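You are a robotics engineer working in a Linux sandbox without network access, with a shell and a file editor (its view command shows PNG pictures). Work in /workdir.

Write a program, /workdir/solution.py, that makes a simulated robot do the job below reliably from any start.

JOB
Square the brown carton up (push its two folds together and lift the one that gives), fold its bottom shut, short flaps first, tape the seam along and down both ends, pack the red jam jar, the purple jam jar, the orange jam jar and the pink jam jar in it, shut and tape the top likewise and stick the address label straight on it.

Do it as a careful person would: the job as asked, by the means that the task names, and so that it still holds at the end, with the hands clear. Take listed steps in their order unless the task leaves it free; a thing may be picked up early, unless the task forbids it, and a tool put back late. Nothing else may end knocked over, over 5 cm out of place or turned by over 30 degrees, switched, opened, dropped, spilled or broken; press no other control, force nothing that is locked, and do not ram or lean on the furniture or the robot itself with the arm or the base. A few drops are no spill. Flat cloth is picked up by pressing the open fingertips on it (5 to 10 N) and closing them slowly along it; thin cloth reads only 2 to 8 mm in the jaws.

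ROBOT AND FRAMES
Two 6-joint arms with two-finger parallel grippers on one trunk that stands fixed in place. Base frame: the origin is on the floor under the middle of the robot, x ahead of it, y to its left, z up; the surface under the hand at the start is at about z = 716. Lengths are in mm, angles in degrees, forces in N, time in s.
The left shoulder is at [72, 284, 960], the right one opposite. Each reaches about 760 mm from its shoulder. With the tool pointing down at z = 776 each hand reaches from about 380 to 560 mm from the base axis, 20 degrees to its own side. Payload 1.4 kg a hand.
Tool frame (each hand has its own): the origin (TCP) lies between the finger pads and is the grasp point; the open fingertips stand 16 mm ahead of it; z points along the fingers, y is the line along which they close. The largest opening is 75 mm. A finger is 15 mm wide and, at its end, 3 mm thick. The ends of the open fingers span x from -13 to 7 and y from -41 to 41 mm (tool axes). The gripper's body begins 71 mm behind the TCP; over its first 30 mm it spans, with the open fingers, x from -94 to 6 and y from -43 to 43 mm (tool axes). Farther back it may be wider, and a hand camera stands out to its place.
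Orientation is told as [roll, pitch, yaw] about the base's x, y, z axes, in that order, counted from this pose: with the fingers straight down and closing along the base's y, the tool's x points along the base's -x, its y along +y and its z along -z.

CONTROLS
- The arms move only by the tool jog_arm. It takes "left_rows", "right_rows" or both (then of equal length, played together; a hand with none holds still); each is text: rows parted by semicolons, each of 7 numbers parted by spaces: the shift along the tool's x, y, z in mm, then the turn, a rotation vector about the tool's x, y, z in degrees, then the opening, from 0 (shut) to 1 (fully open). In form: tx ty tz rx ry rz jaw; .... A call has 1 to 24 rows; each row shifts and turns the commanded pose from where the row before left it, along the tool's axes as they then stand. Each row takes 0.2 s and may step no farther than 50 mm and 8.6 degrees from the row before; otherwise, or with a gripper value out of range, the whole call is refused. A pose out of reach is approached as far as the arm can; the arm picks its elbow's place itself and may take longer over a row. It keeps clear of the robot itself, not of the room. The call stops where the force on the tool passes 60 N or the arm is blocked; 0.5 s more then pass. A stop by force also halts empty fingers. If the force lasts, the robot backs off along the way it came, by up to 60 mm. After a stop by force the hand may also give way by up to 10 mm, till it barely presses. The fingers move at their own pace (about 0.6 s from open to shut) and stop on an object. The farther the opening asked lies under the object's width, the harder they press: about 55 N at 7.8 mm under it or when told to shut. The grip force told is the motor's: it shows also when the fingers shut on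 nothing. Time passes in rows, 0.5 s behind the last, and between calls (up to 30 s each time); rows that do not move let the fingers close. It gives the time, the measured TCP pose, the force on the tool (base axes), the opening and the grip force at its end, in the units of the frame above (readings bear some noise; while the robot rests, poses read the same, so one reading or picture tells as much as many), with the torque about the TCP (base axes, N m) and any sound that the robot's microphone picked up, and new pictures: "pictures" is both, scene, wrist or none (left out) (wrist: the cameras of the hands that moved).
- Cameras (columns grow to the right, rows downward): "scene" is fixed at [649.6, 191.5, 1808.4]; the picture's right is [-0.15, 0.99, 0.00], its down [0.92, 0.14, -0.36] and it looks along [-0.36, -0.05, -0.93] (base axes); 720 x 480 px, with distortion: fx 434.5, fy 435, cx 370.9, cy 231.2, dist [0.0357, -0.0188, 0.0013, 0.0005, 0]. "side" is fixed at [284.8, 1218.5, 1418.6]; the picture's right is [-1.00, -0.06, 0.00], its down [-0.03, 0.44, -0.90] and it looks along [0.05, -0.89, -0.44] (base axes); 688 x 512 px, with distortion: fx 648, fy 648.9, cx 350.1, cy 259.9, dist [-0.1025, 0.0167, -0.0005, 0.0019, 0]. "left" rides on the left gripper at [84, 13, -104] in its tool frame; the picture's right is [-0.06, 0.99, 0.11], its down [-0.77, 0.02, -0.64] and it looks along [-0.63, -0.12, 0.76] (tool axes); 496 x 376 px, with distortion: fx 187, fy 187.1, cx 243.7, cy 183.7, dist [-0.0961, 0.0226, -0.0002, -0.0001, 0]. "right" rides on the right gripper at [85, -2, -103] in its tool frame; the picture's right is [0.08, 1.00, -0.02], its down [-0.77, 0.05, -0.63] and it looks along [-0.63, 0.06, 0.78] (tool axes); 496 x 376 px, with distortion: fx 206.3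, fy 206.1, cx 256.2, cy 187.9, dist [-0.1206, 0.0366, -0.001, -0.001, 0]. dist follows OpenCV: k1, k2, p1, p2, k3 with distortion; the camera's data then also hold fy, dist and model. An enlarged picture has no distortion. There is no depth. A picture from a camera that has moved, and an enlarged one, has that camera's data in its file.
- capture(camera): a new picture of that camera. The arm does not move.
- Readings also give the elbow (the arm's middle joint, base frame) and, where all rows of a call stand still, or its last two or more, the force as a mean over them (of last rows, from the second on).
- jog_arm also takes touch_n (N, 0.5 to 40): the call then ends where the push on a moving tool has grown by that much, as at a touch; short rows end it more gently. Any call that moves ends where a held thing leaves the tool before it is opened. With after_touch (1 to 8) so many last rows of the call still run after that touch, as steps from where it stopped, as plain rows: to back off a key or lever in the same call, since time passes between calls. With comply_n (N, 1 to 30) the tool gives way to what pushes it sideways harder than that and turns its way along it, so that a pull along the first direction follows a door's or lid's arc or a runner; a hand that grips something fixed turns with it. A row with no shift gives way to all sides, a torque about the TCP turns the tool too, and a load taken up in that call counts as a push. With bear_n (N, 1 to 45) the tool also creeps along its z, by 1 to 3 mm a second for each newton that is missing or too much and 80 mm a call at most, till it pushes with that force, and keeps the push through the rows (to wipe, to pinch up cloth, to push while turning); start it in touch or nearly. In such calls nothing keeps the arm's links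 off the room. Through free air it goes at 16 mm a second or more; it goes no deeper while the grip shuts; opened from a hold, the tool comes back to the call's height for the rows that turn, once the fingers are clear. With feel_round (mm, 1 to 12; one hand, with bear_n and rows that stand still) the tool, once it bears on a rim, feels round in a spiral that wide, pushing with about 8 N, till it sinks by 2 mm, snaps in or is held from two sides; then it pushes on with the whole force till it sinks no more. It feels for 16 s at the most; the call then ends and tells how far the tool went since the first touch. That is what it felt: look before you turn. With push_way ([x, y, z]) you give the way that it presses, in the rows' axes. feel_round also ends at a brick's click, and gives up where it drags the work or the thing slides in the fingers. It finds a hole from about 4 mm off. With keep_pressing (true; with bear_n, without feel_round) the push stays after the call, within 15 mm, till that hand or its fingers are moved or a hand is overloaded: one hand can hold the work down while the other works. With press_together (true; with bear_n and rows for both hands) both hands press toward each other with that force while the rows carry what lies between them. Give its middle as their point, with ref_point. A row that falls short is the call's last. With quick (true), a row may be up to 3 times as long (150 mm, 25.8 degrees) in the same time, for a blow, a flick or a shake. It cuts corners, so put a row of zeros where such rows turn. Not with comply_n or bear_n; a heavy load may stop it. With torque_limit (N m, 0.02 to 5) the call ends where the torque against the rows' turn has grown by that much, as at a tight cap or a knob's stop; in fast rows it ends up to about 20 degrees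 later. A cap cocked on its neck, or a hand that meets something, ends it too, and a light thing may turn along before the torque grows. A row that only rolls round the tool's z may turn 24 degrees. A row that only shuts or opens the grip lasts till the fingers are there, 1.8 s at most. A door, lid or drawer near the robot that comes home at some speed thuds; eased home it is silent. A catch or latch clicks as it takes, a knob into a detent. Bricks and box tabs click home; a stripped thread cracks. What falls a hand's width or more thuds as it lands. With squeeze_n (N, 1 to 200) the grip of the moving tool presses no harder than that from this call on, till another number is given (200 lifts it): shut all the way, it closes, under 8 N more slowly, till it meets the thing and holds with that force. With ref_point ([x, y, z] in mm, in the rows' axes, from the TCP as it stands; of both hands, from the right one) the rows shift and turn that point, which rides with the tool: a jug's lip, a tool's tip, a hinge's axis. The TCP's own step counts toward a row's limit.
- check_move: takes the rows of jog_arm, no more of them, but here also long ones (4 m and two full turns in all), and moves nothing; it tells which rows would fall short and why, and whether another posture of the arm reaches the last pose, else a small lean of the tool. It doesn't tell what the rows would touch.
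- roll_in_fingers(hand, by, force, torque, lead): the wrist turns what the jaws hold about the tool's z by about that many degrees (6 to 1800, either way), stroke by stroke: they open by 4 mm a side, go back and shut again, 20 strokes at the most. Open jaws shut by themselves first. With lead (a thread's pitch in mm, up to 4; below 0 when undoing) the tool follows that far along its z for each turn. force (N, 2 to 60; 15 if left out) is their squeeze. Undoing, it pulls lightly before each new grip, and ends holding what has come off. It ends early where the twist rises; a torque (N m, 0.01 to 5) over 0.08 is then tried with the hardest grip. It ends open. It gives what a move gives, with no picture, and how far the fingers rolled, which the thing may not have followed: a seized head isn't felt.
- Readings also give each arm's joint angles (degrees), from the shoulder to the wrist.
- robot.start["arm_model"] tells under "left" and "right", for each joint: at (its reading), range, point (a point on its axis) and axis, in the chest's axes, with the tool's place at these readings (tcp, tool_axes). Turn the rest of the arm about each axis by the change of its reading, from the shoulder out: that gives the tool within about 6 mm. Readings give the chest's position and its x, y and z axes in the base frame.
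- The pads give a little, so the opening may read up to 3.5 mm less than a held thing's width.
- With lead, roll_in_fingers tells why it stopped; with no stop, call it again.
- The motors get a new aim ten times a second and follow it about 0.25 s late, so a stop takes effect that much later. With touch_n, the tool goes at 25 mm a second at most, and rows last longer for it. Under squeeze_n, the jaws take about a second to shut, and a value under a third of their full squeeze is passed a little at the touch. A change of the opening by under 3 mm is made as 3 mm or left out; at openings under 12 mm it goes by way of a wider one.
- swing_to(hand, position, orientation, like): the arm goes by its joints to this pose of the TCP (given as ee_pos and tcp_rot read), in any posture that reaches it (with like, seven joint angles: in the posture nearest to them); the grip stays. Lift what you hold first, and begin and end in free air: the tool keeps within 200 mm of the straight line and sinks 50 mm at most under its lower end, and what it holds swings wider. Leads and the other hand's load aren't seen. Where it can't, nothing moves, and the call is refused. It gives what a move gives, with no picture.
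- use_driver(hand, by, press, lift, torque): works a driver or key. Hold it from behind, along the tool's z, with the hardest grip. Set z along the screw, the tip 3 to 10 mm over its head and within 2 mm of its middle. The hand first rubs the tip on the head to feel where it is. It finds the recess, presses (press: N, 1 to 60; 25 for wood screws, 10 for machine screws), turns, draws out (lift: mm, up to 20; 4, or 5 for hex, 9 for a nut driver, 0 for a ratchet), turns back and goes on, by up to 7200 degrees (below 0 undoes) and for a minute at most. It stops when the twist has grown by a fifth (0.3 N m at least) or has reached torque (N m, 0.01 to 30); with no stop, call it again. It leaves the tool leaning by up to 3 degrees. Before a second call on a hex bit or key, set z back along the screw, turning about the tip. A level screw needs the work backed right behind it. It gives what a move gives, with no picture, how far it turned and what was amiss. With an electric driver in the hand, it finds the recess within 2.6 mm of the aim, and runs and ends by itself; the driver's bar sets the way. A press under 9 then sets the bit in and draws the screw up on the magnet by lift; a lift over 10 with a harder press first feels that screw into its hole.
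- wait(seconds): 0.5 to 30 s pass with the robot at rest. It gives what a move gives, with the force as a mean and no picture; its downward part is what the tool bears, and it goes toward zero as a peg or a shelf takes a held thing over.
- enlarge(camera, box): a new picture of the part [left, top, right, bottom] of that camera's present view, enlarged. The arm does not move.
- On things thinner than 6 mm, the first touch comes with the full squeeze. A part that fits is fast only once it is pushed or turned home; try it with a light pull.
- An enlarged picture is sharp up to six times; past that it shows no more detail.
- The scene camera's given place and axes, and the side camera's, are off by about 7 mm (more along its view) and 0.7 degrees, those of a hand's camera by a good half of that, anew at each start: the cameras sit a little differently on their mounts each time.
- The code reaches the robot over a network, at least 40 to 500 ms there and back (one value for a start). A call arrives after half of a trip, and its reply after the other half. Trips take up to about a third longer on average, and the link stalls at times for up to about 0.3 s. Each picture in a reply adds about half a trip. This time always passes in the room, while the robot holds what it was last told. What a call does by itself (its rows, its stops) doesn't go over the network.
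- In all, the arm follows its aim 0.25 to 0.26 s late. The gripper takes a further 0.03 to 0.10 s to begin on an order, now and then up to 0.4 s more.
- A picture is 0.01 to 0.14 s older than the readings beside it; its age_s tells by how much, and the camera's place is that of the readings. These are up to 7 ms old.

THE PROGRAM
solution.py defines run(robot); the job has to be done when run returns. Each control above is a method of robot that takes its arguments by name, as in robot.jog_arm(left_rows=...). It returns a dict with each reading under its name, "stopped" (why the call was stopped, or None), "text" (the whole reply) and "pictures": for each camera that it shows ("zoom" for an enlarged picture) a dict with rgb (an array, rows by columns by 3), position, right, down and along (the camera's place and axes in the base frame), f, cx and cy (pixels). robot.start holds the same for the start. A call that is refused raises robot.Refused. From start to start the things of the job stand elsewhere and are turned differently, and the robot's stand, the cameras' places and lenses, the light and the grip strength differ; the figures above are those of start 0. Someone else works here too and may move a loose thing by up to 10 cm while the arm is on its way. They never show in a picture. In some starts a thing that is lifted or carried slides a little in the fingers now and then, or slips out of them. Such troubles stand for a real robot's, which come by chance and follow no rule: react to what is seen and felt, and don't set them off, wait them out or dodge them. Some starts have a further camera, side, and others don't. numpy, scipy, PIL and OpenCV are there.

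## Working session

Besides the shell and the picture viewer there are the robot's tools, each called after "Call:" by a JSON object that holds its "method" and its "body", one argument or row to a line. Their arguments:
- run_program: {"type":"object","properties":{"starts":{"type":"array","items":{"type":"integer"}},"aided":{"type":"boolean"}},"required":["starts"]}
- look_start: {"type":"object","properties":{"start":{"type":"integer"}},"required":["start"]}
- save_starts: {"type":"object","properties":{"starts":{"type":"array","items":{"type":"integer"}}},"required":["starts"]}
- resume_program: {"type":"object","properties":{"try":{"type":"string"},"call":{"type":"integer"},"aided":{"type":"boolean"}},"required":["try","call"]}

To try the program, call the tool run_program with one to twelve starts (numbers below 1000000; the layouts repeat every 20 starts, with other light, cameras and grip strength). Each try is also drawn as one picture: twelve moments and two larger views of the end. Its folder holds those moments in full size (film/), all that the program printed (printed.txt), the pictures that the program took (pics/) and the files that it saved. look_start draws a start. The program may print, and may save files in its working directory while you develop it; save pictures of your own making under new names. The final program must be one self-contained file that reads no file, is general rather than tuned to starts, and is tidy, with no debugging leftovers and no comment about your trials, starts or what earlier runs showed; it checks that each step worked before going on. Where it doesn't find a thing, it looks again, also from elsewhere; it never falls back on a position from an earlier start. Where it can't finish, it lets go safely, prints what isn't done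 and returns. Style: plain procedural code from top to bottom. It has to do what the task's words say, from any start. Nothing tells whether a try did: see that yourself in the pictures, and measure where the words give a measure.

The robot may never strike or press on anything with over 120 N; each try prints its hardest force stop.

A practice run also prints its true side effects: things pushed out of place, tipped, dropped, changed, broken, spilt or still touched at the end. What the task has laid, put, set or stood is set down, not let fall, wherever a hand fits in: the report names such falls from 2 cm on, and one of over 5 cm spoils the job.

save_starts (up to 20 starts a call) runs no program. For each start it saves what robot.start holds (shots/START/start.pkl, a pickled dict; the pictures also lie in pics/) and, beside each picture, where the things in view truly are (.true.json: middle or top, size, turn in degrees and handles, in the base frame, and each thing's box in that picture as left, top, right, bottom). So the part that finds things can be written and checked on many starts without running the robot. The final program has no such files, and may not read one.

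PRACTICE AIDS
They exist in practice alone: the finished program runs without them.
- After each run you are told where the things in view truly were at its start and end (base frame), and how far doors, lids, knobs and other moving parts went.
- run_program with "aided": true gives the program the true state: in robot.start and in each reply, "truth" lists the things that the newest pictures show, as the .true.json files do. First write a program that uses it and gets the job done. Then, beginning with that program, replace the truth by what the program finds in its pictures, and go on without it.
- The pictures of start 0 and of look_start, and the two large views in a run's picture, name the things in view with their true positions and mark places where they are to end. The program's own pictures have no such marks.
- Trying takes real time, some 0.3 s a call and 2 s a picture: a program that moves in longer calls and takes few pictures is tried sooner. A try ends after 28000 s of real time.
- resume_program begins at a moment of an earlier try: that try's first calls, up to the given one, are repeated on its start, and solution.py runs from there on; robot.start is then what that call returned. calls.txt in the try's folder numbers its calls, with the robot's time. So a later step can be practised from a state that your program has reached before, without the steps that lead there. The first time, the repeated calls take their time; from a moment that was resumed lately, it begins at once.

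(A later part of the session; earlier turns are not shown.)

```bash
cd /workdir && cat src/c_vision.py
```

```text
# ---------------------------------------------------------------- pictures

def look(robot, camera, around=None, reach=250.0):
    """A picture with all that is needed to measure in it; the scene camera can enlarge the part around a point."""
    if around is None:
        picture = robot.capture(camera=camera)["pictures"][camera]
    else:
        whole = S["scene"]
        pixels = project(whole, around + reach * np.vstack([np.eye(3), -np.eye(3)]) @ whole["axes"].T)
        box = np.clip([pixels.min(axis=0), pixels.max(axis=0)], 0, whole["rgb"].shape[1::-1])
        picture = robot.enlarge(camera=camera, box=[int(edge) for edge in box.ravel()])["pictures"]["zoom"]
    view = {"camera": camera, "rgb": picture["rgb"], "middle": vec(picture["cx"], picture["cy"]),
            "focal": vec(picture["f"], picture.get("fy", picture["f"])), "dist": vec(*picture.get("dist", np.zeros(5))),
            "told": (vec(*picture["position"]), np.column_stack([picture[key] for key in ("right", "down", "along")])),
            "arms": {hand: (motor_angles(hand), opening(hand) / 75) for hand in HANDS}}
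    keep_view(view)  #DEV
    return develop(view)


def camera_pose(view):
    """Where a camera truly was, by what is known of the joints' and the mounts' errors."""
    camera, (eye, A) = view["camera"], view["told"]
    eye, A = eye + A @ S["mount"][camera][:3], A @ from_rotvec(S["mount"][camera][3:])
    if camera in HANDS:
        q = view["arms"][camera][0]
        (told, true), (T, R) = forward(camera, np.array([q, q + misread(camera, q)]))
        eye, A = rectified(camera, eye, A)
        eye, A = true + R @ T.T @ (eye - told), R @ T.T @ A
    return eye, A


def develop(view):
    """Adds the camera's true pose, the arms, and the colours as they differ from the table's."""
    view["eye"], view["axes"] = camera_pose(view)
    spheres = np.vstack([balls(hand, q + misread(hand, q), jaw) for hand, (q, jaw) in view["arms"].items()])
    view["balls"] = spheres[norm(spheres[:, :3] - view["eye"]) > spheres[:, 3] + 30]
    light = np.log(cv2.GaussianBlur(view["rgb"].astype(np.float32), (0, 0), 0.8) + 4)
    hues = np.dstack([light[..., 0] - light[..., 1], light[..., 1] - light[..., 2], light.mean(axis=2)])
    view["tint"] = S["tint"].get(view["camera"], vec(-0.07, 0.2, 4.6))
    seen = sample(hues, project(view, table_grid(np.arange(280, 620, 8), np.arange(-400, 500, 8))))
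    seen = seen[np.abs(seen - view["tint"]) @ vec(1, 0.3, 0.1) < (0.1 if view["camera"] in S["tint"] else 0.3)]
    if len(seen) > 300:
        cool = seen[:, 0] - seen[:, 1] / 3
        view["tint"] = np.median(seen[np.abs(cool - np.percentile(cool, 25)) < 0.04], axis=0)
    view["hues"] = hues - view["tint"]
    return view


def table_grid(xs, ys, height=0.0):
    return np.stack(np.meshgrid(xs, ys, [S["table"] + height], indexing="ij"), axis=-1)[:, :, 0]


def project(view, points):
    """The pixels of points; not a number for those behind the camera or far to its side."""
    d = (points - view["eye"]) @ view["axes"]
    depth = np.where(d[..., 2] > 0.38 * norm(d), d[..., 2], np.nan)
    x, y, (k1, k2, p1, p2, k3) = d[..., 0] / depth, d[..., 1] / depth, view["dist"]
    r = x * x + y * y
    g = 1 + r * (k1 + r * (k2 + r * k3))
    bent = np.stack([x * g + 2 * p1 * x * y + p2 * (r + 2 * x * x), y * g + p1 * (r + 2 * y * y) + 2 * p2 * x * y], axis=-1)
    return view["middle"] + view["focal"] * bent


def sample(image, pixels):
    """An image's values at a grid of pixels; not a number outside it."""
    pixels = np.nan_to_num(pixels, nan=-9).astype(np.float32)
    return cv2.remap(image.astype(np.float32, copy=False), pixels[..., 0], pixels[..., 1], cv2.INTER_LINEAR, borderValue=(np.nan,) * 3)


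def hidden(view, points, spare=3.0):
    """Which points an arm hides."""
    rays, middles = points - view["eye"], view["balls"][:, :3] - view["eye"]
    along = unit(rays) @ middles.T
    nearest = np.clip(along, 0, norm(rays)[..., None])
    return (norm(middles) ** 2 - 2 * along * nearest + nearest ** 2 < (view["balls"][:, 3] + spare) ** 2).any(axis=-1)


def in_sight(view, points):
    pixels = project(view, points)
    return ((pixels > 4) & (pixels < vec(*view["rgb"].shape[1::-1]) - 5)).all(axis=-1) & ~hidden(view, points)


# Each colour test is above zero for its colour.

def brown(hues):
    return np.minimum(hues[..., 0] / 0.35, (hues[..., 0] + hues[..., 1]) / 0.58) - 0.5


def card(hues):
    return np.minimum(brown(hues), 0.65 - hues[..., 1])


def green(hues):
    return np.minimum(0.085 - np.abs(hues[..., 0] - hues[..., 1] / 3), 0.3 - np.abs(hues[..., 1])) * 6


def red(hues):
    return np.minimum(hues[..., 0] - 0.55, hues[..., 0] - hues[..., 1] - 0.48)


def yellow(hues):
    return hues[..., 1] - 0.6


def white(hues):
    return np.minimum(hues[..., 2] - 0.22, 0.3 - np.abs(hues[..., 0] + hues[..., 1]))


# ---------------------------------------------------------------- finding things

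CELL = 4.0
MAP_X, MAP_Y = np.arange(60, 900, CELL), np.arange(-720, 760, CELL)


def from_above(view, colour, height=0.0):
    """A map of the table as if all in view lay at one height: 1 for the colour, -1 for others, 0 where it isn't seen."""
    points = table_grid(MAP_X, MAP_Y, height)
    return (np.nan_to_num(np.clip(8 * colour(sample(view["hues"], project(view, points))), -1, 1)) * ~hidden(view, points)).astype(np.float32)


def stamp(shape, yaw, reach):
    """A shape, given as a function of its own x and y, drawn on the map's cells."""
    x, y = np.mgrid[-reach:reach + 1:CELL, -reach:reach + 1:CELL]
    return shape(x * cos(yaw) + y * sin(yaw), y * cos(yaw) - x * sin(yaw)).astype(np.float32)


def oblong(x, y, length, width):
    return 1.0 * ((np.abs(x) < length / 2) & (np.abs(y) < width / 2))


def best_match(seen, shape, yaws, reach):
    """How well a shape of signed weights fits a map at best (1 is perfect), and its x, y and yaw there."""
    found = []
    for yaw in yaws:
        weights = stamp(shape, yaw, reach)
        _, score, _, (j, i) = cv2.minMaxLoc(cv2.filter2D(seen, -1, weights / np.abs(weights).sum(), borderType=cv2.BORDER_CONSTANT))
        found.append((score, MAP_X[i], MAP_Y[j], yaw))
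    score, *place = max(found)
    return score, vec(*place)


def pierced(view, points, slabs):
    """Which rays from the camera through the points meet a slab."""
    middles, A, halves = slabs
    start = np.einsum("sj,sjk->sk", view["eye"] - middles, A)
    way = np.einsum("nj,sjk->nsk", points - view["eye"], A) + 1e-9
    one, two = (-halves - start) / way, (halves - start) / way
    return (np.maximum(np.minimum(one, two).max(axis=2), 0) < np.maximum(one, two).min(axis=2)).any(axis=1)


def covered(view, slabs, spare=4.0):
    """A map of where slabs hide the table."""
    points = table_grid(MAP_X, MAP_Y)
    return pierced(view, points.reshape(-1, 3), (*slabs[:2], slabs[2] + spare)).reshape(points.shape[:2])


def on_slabs(slabs, which, local):
    return slabs[0][which] + np.einsum("njk,nk->nj", slabs[1][which], local)


def outline_marks(view, colour, slabs, reach):
    """Points on the slabs' outline, each with the nearest edge of the image across it: slab, place on it, normal, pixel."""
    rim = [(k, *(side * np.eye(3)[1 - run]), *np.eye(3)[run], t)
           for k, half in enumerate(slabs[2]) for run in (0, 1) for side in (1, -1)
           for t in np.linspace(-half[run], half[run], 3 + int(half[run] / 4.5))[1:-1]]
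    rim = np.array(rim)
    which, out, run = rim[:, 0].astype(int), rim[:, 1:4], rim[:, 4:7]
    local = out * slabs[2][which] + run * rim[:, 7:]
    across = unit(np.cross(np.einsum("nj,njk->nk", on_slabs(slabs, which, local) - view["eye"], slabs[1][which]), run))
    across *= np.sign((across * out).sum(axis=1))[:, None]
    local[:, 2] = np.sign(across[:, 2]) * slabs[2][which, 2]
    points, beside = on_slabs(slabs, which, local), on_slabs(slabs, which, local + across / 4)
    keep = in_sight(view, points) & ~pierced(view, beside, slabs) & ~pierced(view, on_slabs(slabs, which, local + 5 * across), slabs)
    which, local, run, points, beside = which[keep], local[keep], run[keep], points[keep], beside[keep]
    if not keep.any():
        return which, local, np.zeros((0, 2)), np.zeros((0, 2))
    pixels = project(view, points)
    normal = unit(project(view, on_slabs(slabs, which, local + run)) - pixels)[:, ::-1] * (1, -1)
    normal *= 4 * ((project(view, beside) - pixels) * normal).sum(axis=1)[:, None]
    steps = np.linspace(-reach, reach, 41)
    values = colour(sample(view["hues"], pixels[:, None] + steps[:, None] * normal[:, None]))
    before, after = values[:, :-1], values[:, 1:]
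    edges = np.where((before > 0) & (after <= 0), steps[:-1] + before / (before - after + 1e-9) * reach / 20, np.inf)
    edge = edges[np.arange(len(edges)), np.abs(edges).argmin(axis=1)]
    pixels += np.where(np.isfinite(edge), edge, np.nan)[:, None] * normal
    steps = np.linspace(-4, 4, 17)
    for _ in range(2):
        hues = sample(view["hues"], pixels[:, None] + steps[:, None] * unit(normal)[:, None])
        fall = np.maximum(-np.diff(np.clip(colour(hues) + 0.5, 0, 1.3) * np.exp(hues[..., 2])), 1e-4) ** 3
        pixels += (fall @ (steps[1:] - 0.25) / fall.sum(axis=1))[:, None] * unit(normal)
    return which, local, normal, pixels


def misfit(view, slabs, marks):
    """How many millimetres each mark lies outside its edge."""
    which, local, normal, pixels = marks
    return ((project(view, on_slabs(slabs, which, local)) - pixels) * normal).sum(axis=1) / (normal ** 2).sum(axis=1)


def fit(views, colour, model, guess, doubt, reaches):
    """Fits the numbers of a model of slabs to the outline of a colour. Gives them, their covariance and the share of the outline found."""
    numbers, free = guess.astype(float), np.flatnonzero(doubt)
    for reach in reaches:
        marks = [outline_marks(view, colour, model(numbers), reach) for view in views]

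        def misses(trial):
            slabs = model(trial)
            return np.concatenate([misfit(view, slabs, found) for view, found in zip(views, marks)])

        miss = misses(numbers)
        slopes = np.column_stack([misses(numbers + 0.1 * np.eye(len(guess))[k]) - miss for k in free]) / 0.1
        seen = np.isfinite(slopes).all(axis=1)
        miss, slopes, change = miss[seen], slopes[seen], np.zeros(len(free))
        for width in (reach, reach / 2, reach / 3, reach / 4, reach / 4):
            weighted = slopes.T / (1 + ((miss + slopes @ change) / width) ** 2) ** 2 / (2 + reach)
            cover = np.linalg.inv(weighted @ slopes + np.diag(1 / doubt[free] ** 2))
            change = -cover @ (weighted @ miss + (numbers - guess)[free] / doubt[free] ** 2)
        numbers[free] += change
    draw_fit(views, model(numbers), marks)  #DEV
    return numbers, cover, (np.abs(miss + slopes @ change) < 2.5).sum() / max(len(seen), 12)


# ---------------------------------------------------------------- the carton

# The carton's numbers: the middle of its front wall, its turn (yaw, tip, roll), the angle between its walls,
# and the angles of the bottom flaps and the top flaps on the front, right, back and left wall.
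PLACE, YAW, TIP, ROLL, SKEW, BOTTOM, TOP = slice(0, 3), 3, 4, 5, 6, slice(7, 11), slice(11, 15)
CARD = 3.5
HALF_LONG, HALF_SHORT, HALF_HIGH, FLAP = 101.75, 76.75, 48.2, 76.2


def carton_axes(numbers):
    return about(2, numbers[YAW]) @ about(0, numbers[TIP]) @ about(1, numbers[ROLL])


def carton_slabs(numbers):
    """The four walls and eight flaps as middles, axes and half sizes."""
    skew = numbers[SKEW]
    rise, long, short = vec(cos(skew), 0, sin(skew)), 100 + sin(skew) * CARD / 2, 75 + sin(skew) * CARD / 2
    layer = UP * CARD * max(cos(skew), 0) ** 2
    middles = np.array([0 * X, long * X + short * rise, 2 * short * rise + layer, short * rise - long * X + layer])
    A = about(1, -vec(0, skew, 180, 180 + skew))
    widths, hinges = vec(100, 75, 100, 75), HALF_HIGH - vec(0, 3.8, 0, 3.8)
    slabs = [(middles, A, np.column_stack([widths, hinges, np.full(4, CARD / 2)]))]
    for end, angles in ((-1, numbers[BOTTOM]), (1, numbers[TOP])):
        F = A @ about(0, end * angles)
        slabs.append((middles + end * (hinges[:, None] * Y + FLAP / 2 * F[..., 1]), F,
                      np.column_stack([widths - 3, np.full(4, FLAP / 2), np.full(4, CARD / 2)])))
    middles, A, halves = map(np.concatenate, zip(*slabs))
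    return numbers[PLACE] + middles @ carton_axes(numbers).T, carton_axes(numbers) @ A, halves


def upper_face(numbers):
    """The upper face of the flat carton, as slabs without thickness."""
    middles, A, halves = (part[[2, 3, 6, 7, 10, 11]] for part in carton_slabs(numbers))
    return middles + UP * CARD / 2, A, halves * (1, 1, 0.01)


def find_flat_carton(view):
    """The numbers of the flat carton in a picture of the whole table, or None."""
    score, (x, y, yaw) = best_match(from_above(view, card), lambda x, y: 3 * oblong(x, y, 350, 249) - 2 * oblong(x, y, 382, 281),
                                    np.arange(-150, -30, 3), 240)
    if score < 0.5:
        return None
    guess = np.r_[x - 75 * cos(yaw), y - 75 * sin(yaw), S["table"] + CARD / 2, yaw, 0, 0, 2, np.zeros(8)]
    return fit([view], brown, upper_face, guess, np.r_[20, 20, 0, 5, np.zeros(11)], (16, 10))[0]


# ---------------------------------------------------------------- the other things

# In the tape gun's own axes: x from the handle to the nose, z up as it lies, counted from the middle of the tape's width.
GUN_HEIGHT, HUB, HANDLE, ROLLER = 25.0, vec(37, 11, 0), vec(-91, -17, 0), vec(142, -48, 0)
GUN_BALLS = np.array([(x, -17, 0, 17) for x in range(-145, -20, 24)] + [(37 + 27 * cos(k), 11 + 27 * sin(k), 2, 30) for k in range(0, 360, 45)]
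                     + [(-25, -20, -8, 20), (70, -42, -8, 20), (105, -25, 0, 24), (128, -52, 0, 25), (138, -42, 0, 22)], float)
FEEDER_HEIGHT, TRAY_FLOOR = 75.0, 5.5
JAR_SHAPE = 2.84       # a jar's height over its lid's radius


def joined(*parts):
    return tuple(map(np.concatenate, zip(*parts)))


def slab(middle, A, half):
    return middle[None], A[None], vec(*half)[None]


def disc(middle, radius, A=np.eye(3)):
    return np.tile(middle, (8, 1)), A @ about(2, np.arange(0, 180, 22.5)), np.tile(vec(radius, radius / 5, 0.1), (8, 1))


def lying(place, height):
    """The middle and axes of a thing at x, y and yaw on the table."""
    return vec(*place[:2], S["table"] + height), about(2, place[2])


def gun_red(middle, A):
    return joined(slab(middle + A @ HANDLE, A, (66, 11.5, 10)), disc(middle + A @ (HUB + 25 * UP), 36.5, A))


def gun_boxes(place):
    middle, A = lying(place, GUN_HEIGHT)
    return [(middle + A @ at, A, half) for at, half in ((HANDLE, vec(68, 14, 16)), (HUB, vec(52, 52, 33)), (vec(115, -40, 0), vec(40, 32, 28)))]


def find_gun(robot, view):
    def shape(x, y):
        off = np.hypot(x - HUB[0], y - HUB[1])
        return 1.5 * (off < 36) - 0.5 * (off < 52) + 2 * oblong(x + 91, y + 17, 130, 24) - 0.5 * oblong(x + 91, y + 17, 150, 56)

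    score, place = best_match(from_above(view, red, 38), shape, np.arange(-180, 180, 5), 172)
    if score > 0.55:
        near = look(robot, "scene", lying(place, 30)[0], 190) if view["camera"] == "scene" else view
        place, cover, share = fit([near], red, lambda x: gun_red(*lying(x, GUN_HEIGHT)), place, vec(10, 10, 5), (10, 5, 3))
        log("gun", fm(place, 1), "%.2f %.2f %.2f" % (score, share, cover[2, 2]))  #DEV
        return place if share > 0.6 and cover[2, 2] < 1 else None


def find_label(robot, view, height=FEEDER_HEIGHT, around=None):
    """The label's place at a height; once it has been seen, it is sought only around where it should be."""
    seen, around = from_above(view, white, height), S.get("label") if around is None else around
    if around is not None:
        seen[norm(table_grid(MAP_X, MAP_Y)[..., :2] - around[:2]) > 185] = -1
    score, place = best_match(seen, lambda x, y: 1.7 * oblong(x, y, 114, 76) - 0.7 * oblong(x, y, 146, 112), np.arange(-85, 95, 5), 96)
    if score > 0.55:
        near = look(robot, "scene", lying(place, height)[0], 120) if view["camera"] == "scene" else view
        place, _, share = fit([near], white, lambda x: slab(*lying(x, height), (57, 38, 0.1)), place, vec(10, 10, 5), (8, 4, 3))
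        log("label", fm(place, 1), "%.2f %.2f" % (score, share))  #DEV
        return place if share > 0.72 else None


def feeder_boxes(place):
    middle, A = lying(place, FEEDER_HEIGHT)
    return [(middle + A @ vec(26, 0, -38), A, vec(60, 61, 38)), (middle, A, vec(57, 38, 1))]


def tray_boxes(place):
    return [(*lying(place, 8), vec(place[3], place[3], 16) / 2)]


def find_tray(_, view):
    seen = -from_above(view, green, 10) * (S["on table"] > 0)
    seen[covered(view, carton_slabs(S["carton"])) | (MAP_Y > 100)] = -1
    found = []
    for size in range(172, 220, 8):
        score, place = best_match(seen, lambda x, y: 4 * oblong(x, y, size, size) - 3 * oblong(x, y, size + 28, size + 28), np.arange(-45, 45, 3), 168)
        found.append((score, *place, size - 8))
    log("tray", fm(max(found), 2))  #DEV
    return vec(*max(found)[1:]) if max(found)[0] > 0.5 else None


def find_lids(view, around, reach, height, radii=np.arange(21, 28, 0.5), clearness=0.48):
    """The round edges of a lid's size near a place, as x, y, z and radius, the clearest first."""
    steps, (x, y), found = np.arange(-reach, reach + 1.0), np.mgrid[-30:31, -30:31], []
    points = table_grid(around[0] + steps, around[1] + steps, height)
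    light = cv2.GaussianBlur(np.log(sample(view["rgb"], project(view, points)) + 10), (0, 0), 0.6)
    edges = np.nan_to_num(((np.gradient(light, axis=0) + 1j * np.gradient(light, axis=1)) ** 2).sum(axis=2))
    edges /= np.abs(edges) + 0.01
    for radius in radii:
        ring = np.exp(-(np.hypot(x, y) - radius) ** 2 + 2j * np.arctan2(y, x))
        score = (cv2.filter2D(edges.real, -1, ring.real) + cv2.filter2D(edges.imag, -1, ring.imag)) / np.abs(ring).sum()
        peaks = (score > clearness) & (score == cv2.dilate(score, np.ones((9, 9))))
        found += [(value, *point, radius) for value, point in zip(score[peaks], points[peaks])]
    lids = []
    for value, *lid in sorted(found, reverse=True):
        if all(norm(known[:2] - lid[:2]) > 40 for known in lids):
            tell_lid(view, value, lid)  #DEV
            lids.append(vec(*lid))
    return lids


def largest_patch(mask):
    """The corners, in x and y, of the hull round a map's largest patch."""
    patch = max(cv2.findContours(mask.astype(np.uint8), cv2.RETR_EXTERNAL, cv2.CHAIN_APPROX_SIMPLE)[0], key=cv2.contourArea, default=None)
    if patch is None or cv2.contourArea(patch) * CELL ** 2 < 12000:
        return np.zeros((0, 2))
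    return cv2.approxPolyDP(cv2.convexHull(patch), 2, True)[:, 0, ::-1] * CELL + (MAP_X[0], MAP_Y[0])


def find_placard(view, known):
    """A box that holds the placard, leaning back from the line of its foot."""
    pale = from_above(view, lambda hues: np.minimum(hues[..., 0] - hues[..., 1] / 3 - 0.05, -yellow(hues))) > 0
    pale &= ~known & (S["on table"] > 8) & (MAP_X > 500)[:, None]
    corners = largest_patch(cv2.morphologyEx(cv2.medianBlur(pale.astype(np.uint8), 7), cv2.MORPH_OPEN, np.ones((7, 7))))
    sides = [(one, two) for one, two in zip(corners, np.roll(corners, 1, axis=0)) if abs(one[1] - two[1]) > 180]
    if not sides:
        return [(vec(800, 0, S["table"]), np.eye(3), vec(200, 600, 280))]
    one, two = sorted(min(sides, key=lambda side: side[0][0] + side[1][0]), key=lambda corner: corner[1])
    A = about(2, atan(*(two - one)[::-1]) - 90) @ about(1, 15)
    return [(vec(*(one + two) / 2, S["table"]) + A @ vec(60, 0, 150), A, vec(60, norm(two - one) / 2 + 15, 150))]


def find_cloth(view):
    corners = largest_patch((from_above(view, yellow) > 0) & (S["on table"] > 0) & (MAP_X > 500)[:, None])
    if len(corners) < 3:
        return []
    middle, size, yaw = cv2.minAreaRect(corners.astype(np.float32))
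    return [(*lying((*middle, yaw), 8), vec(*size, 16) / 2)]


def find_bench():
    """A box for the higher furniture that begins at the table's right end."""
    top = table_grid(MAP_X, MAP_Y)[S["on table"] > 0]
    right, left = (top[np.abs(top[:, 1] - y) < CELL, 0].min() for y in (-250, 350))
    A = about(2, atan(right - left, 600))
    return [(A @ vec(400, (top @ A)[:, 1].min() - 295, S["table"]), A, vec(700, 300, 175))]


def distance_inside(mask):
    inner, outer = (cv2.distanceTransform(part.astype(np.uint8), cv2.DIST_L2, 5) for part in (mask, ~mask))
    return (inner - outer) * CELL


def on_map(chart, points):
    i, j = (np.clip(np.rint((points[..., k] - axis[0]) / CELL).astype(int), 0, len(axis) - 1) for k, axis in enumerate((MAP_X, MAP_Y)))
    return chart[i, j]


def find_table(view):
    """A map of how far each place lies inside the table's edge."""
    bare = cv2.medianBlur(from_above(view, green), 3) > 0
    count, labels, sizes, _ = cv2.connectedComponentsWithStats(cv2.morphologyEx(bare.astype(np.uint8), cv2.MORPH_OPEN, np.ones((3, 3))))
    middle = np.unique(labels[(MAP_X > 300) & (MAP_X < 650)][:, np.abs(MAP_Y) < 380])
    bare = np.isin(labels, [k for k in middle if k and sizes[k, cv2.CC_STAT_AREA] > 300])
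    hull = cv2.fillConvexPoly(np.zeros(bare.shape, np.uint8), cv2.convexHull(np.argwhere(bare)[:, ::-1].astype(np.int32)), 1)
    return distance_inside(hull > 0)
```

```bash
cd /workdir && grep -n "gun" runs/098_start90/log.txt | head -40; ls runs/098_start90/pics | sed -n '60,110p' | tr '\n' ' '
```

```text
56:[61] gun (392.2,392.3,1.1) 0.88 0.91 0.11
69:[63] ===== 1 lay the tape gun ready 138
70:[68] gun (392.3,392.2,1.1) 0.88 0.91 0.11
71:[73] @ taken gun (396,390,781) y0 t1 in hand (9,-2,-2) g21.8 []
72:[79] @ laid gun (256,496,750) y-53 t0 g59.8 []
147:[255] TROUBLE the tape gun was not found shut_and_tape:2266 tape_seam:1941 take_gun:1863 approach:1191 see_gun:1833 search:1054
164:[307] TROUBLE the tape gun was not found shut_and_tape:2266 tape_seam:1941 take_gun:1863 approach:1191 see_gun:1833 search:1054
181:[359] TROUBLE the tape gun was not found shut_and_tape:2266 tape_seam:1941 take_gun:1863 approach:1191 see_gun:1833 search:1054
197:[410] TROUBLE the tape gun was not found shut_and_tape:2266 tape_seam:1941 take_gun:1863 approach:1191 see_gun:1833 search:1054
214:[462] TROUBLE the tape gun was not found shut_and_tape:2266 tape_seam:1941 take_gun:1863 approach:1191 see_gun:1833 search:1054
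063_right.png 066_left.json 066_left.png 067_right.json 067_right.png 075_scene.json 075_scene.png 076_zoom.json 076_zoom.png 077_zoom.json 077_zoom.png 078_zoom.json 078_zoom.png 081_scene.json 081_scene.png 083_scene.json 083_scene.png 084_zoom.json 084_zoom.png 090_left.json 090_left.png 098_left.json 098_left.png 099_zoom.json 099_zoom.png 101_zoom.json 101_zoom.png 107_zoom.json 107_zoom.png 110_zoom.json 110_zoom.png 114_zoom.json 114_zoom.png 116_zoom.json 116_zoom.png 120_zoom.json 120_zoom.png 122_zoom.json 122_zoom.png 126_zoom.json 126_zoom.png 128_zoom.json 128_zoom.png 134_zoom.json 134_zoom.png 137_zoom.json 137_zoom.png 142_zoom.json 142_zoom.png 145_zoom.json 145_zoom.png 
```

```bash
cd /workdir && sed -n 50,80p runs/098_start90/log.txt | cut -c1-200; sed -n 245,258p runs/098_start90/calls.txt | cut -c1-150; ls runs/098_start90/pics | grep -E "^(24[5-9]|25[0-6])" | grep png
```

```text
[55] sight 51 right (-3.8,-3.9,3.3,0.2,-0.1,-0.3) (1.1,0.9,0.9,0.3,0.3,0.3) 0.88
[55] sight 54 left (3.5,2.3,4.4,-0.6,-0.3,0.1) (0.7,0.8,2.1,0.3,0.6,0.4) 0.68
[55] sight 55 right (-0.8,-4.7,3.9,-0.0,-0.1,-0.0) (0.5,0.9,0.8,0.2,0.5,0.2) 1.00
[55] calib (360.4,187.8,722.5,-87.6) (1,2,1,1,2,2,2,1,1,1,2,1,1,2,2,1,1,2,2,6,1,1,1,2,0) scale 1.012 (-0.3,-0.0,0.3,1.6,-2.1,-0.8,7.0,-2.6,-0.4,-0.1,-0.5,2.7,2.3,0.3,0.1,-0.0,-0.1) (-0.3,0.4,0.3,-0.0,
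[58]    renew l 17 (-0.3,0.1,-0.0) (0.1,0.0,-0.0)
[59]    renew r 17 (-1.5,-0.6,1.2) (0.0,0.0,0.0)
[61] gun (392.2,392.3,1.1) 0.88 0.91 0.11
[62] label (368.2,558.6,39.7) 0.93 1.00
[62] tray (0.93,412.00,-192.00,42.00,180.00)
[63] lid  0.87 (423.0,-131.0,794.7,24.0) #3 ERR (1,0,2)
[63] lid  0.86 (459.0,-201.0,794.7,24.0) #1 ERR (0,1,2)
[63] lid  0.83 (407.0,-265.0,794.7,24.0) #0 ERR (0,0,2)
[63] lid  0.80 (337.0,-184.0,794.7,23.5) #2 ERR (1,0,2)
[63] lid  0.87 (423.0,-131.0,794.1,24.0) #3 ERR (1,0,1)
[63] lid  0.85 (460.0,-201.0,794.1,24.0) #1 ERR (1,1,1)
[63] lid  0.84 (408.0,-266.0,794.1,24.0) #0 ERR (1,-1,1)
[63] lid  0.80 (337.0,-184.0,794.1,23.5) #2 ERR (1,0,1)
[63] spot (410,70,36) 28
[63] park (248,500,-52) 23
[63] ===== 1 lay the tape gun ready 138
[68] gun (392.3,392.2,1.1) 0.88 0.91 0.11
[73] @ taken gun (396,390,781) y0 t1 in hand (9,-2,-2) g21.8 []
[79] @ laid gun (256,496,750) y-53 t0 g59.8 []
[79] ===== 2 square the carton up 187
[80] see 1 (361,188,722) y-88 t0 r0 sk2 (0,0,-2,0)(0,0,1,-0) (1.00) sd0.8 ERR (0,-1,0) y-0 t0 r-2 sk0 (0,nan,nan,0)(0,nan,nan,-0)
[80] flat goal (480,230,-90) 9
[80] y -50.0 18.0 [26, 23, 22]
[82] see 1 (361,188,722) y-88 t0 r0 sk2 (0,0,-2,0)(0,0,1,-0) (1.00) sd0.8 ERR (1,-1,-0) y0 t-0 r-0 sk0 (0,0,-2,0)(nan,nan,nan,-0)
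[86] see 1 (467,224,722) y-91 t0 r0 sk2 (0,0,-1,0)(0,0,2,0) (1.00) sd0.7 ERR (1,-0,0) y0 t-0 r-0 sk0 (0,0,-1,0)(nan,0,nan,nan)
[86] y 0.0 18.0 [38, 33, 28]
[88]    renew l 16 (-0.1,-2.2,-0.1) (0.8,0.5,-0.7)
245 498.6 s enlarge
246 499.0 s capture
247 499.5 s enlarge
248 505.1 s jog_arm
249 505.3 s capture
250 508.6 s jog_arm
251 509.0 s capture
252 513.5 s jog_arm
253 513.8 s capture
254 516.8 s jog_arm
255 517.1 s capture
256 520.0 s jog_arm
257 523.7 s jog_arm
258 525.0 s jog_arm
252_zoom.png
253_zoom.png
```

```bash
cd /workdir && cat dev/v.py | head -30; python3 dev/v.py 2 700 098/90:249,251,253,255
```

```text
# usage: v.py cols width run:call[,call...] ...   (montage of kept views -> out/a.png)
import sys,glob,pickle,cv2
from PIL import Image,ImageDraw
cols,w=int(sys.argv[1]),int(sys.argv[2]); ims=[]
for a in sys.argv[3:]:
    r,cs=a.split(':'); r=r.replace('/','_start')
    for c in cs.split(','):
        for f in glob.glob('/workdir/runs/%s/views/%03d_*'%(r,int(c))):
            i=Image.fromarray(cv2.imdecode(pickle.load(open(f,'rb'))['rgb'],1)); i=i.resize((w,int(i.height*w/i.width)),Image.LANCZOS)
            ImageDraw.Draw(i).text((3,3),r+' '+c,fill=(255,255,0)); ims.append(i)
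rows=[ims[k:k+cols] for k in range(0,len(ims),cols)]; hs=[max(i.height for i in r) for r in rows]
M=Image.new('RGB',(w*cols,sum(hs)))
for j,r in enumerate(rows):
    for k,i in enumerate(r): M.paste(i,(k*w,sum(hs[:j])))
M.save('/workdir/out/a.png')
```

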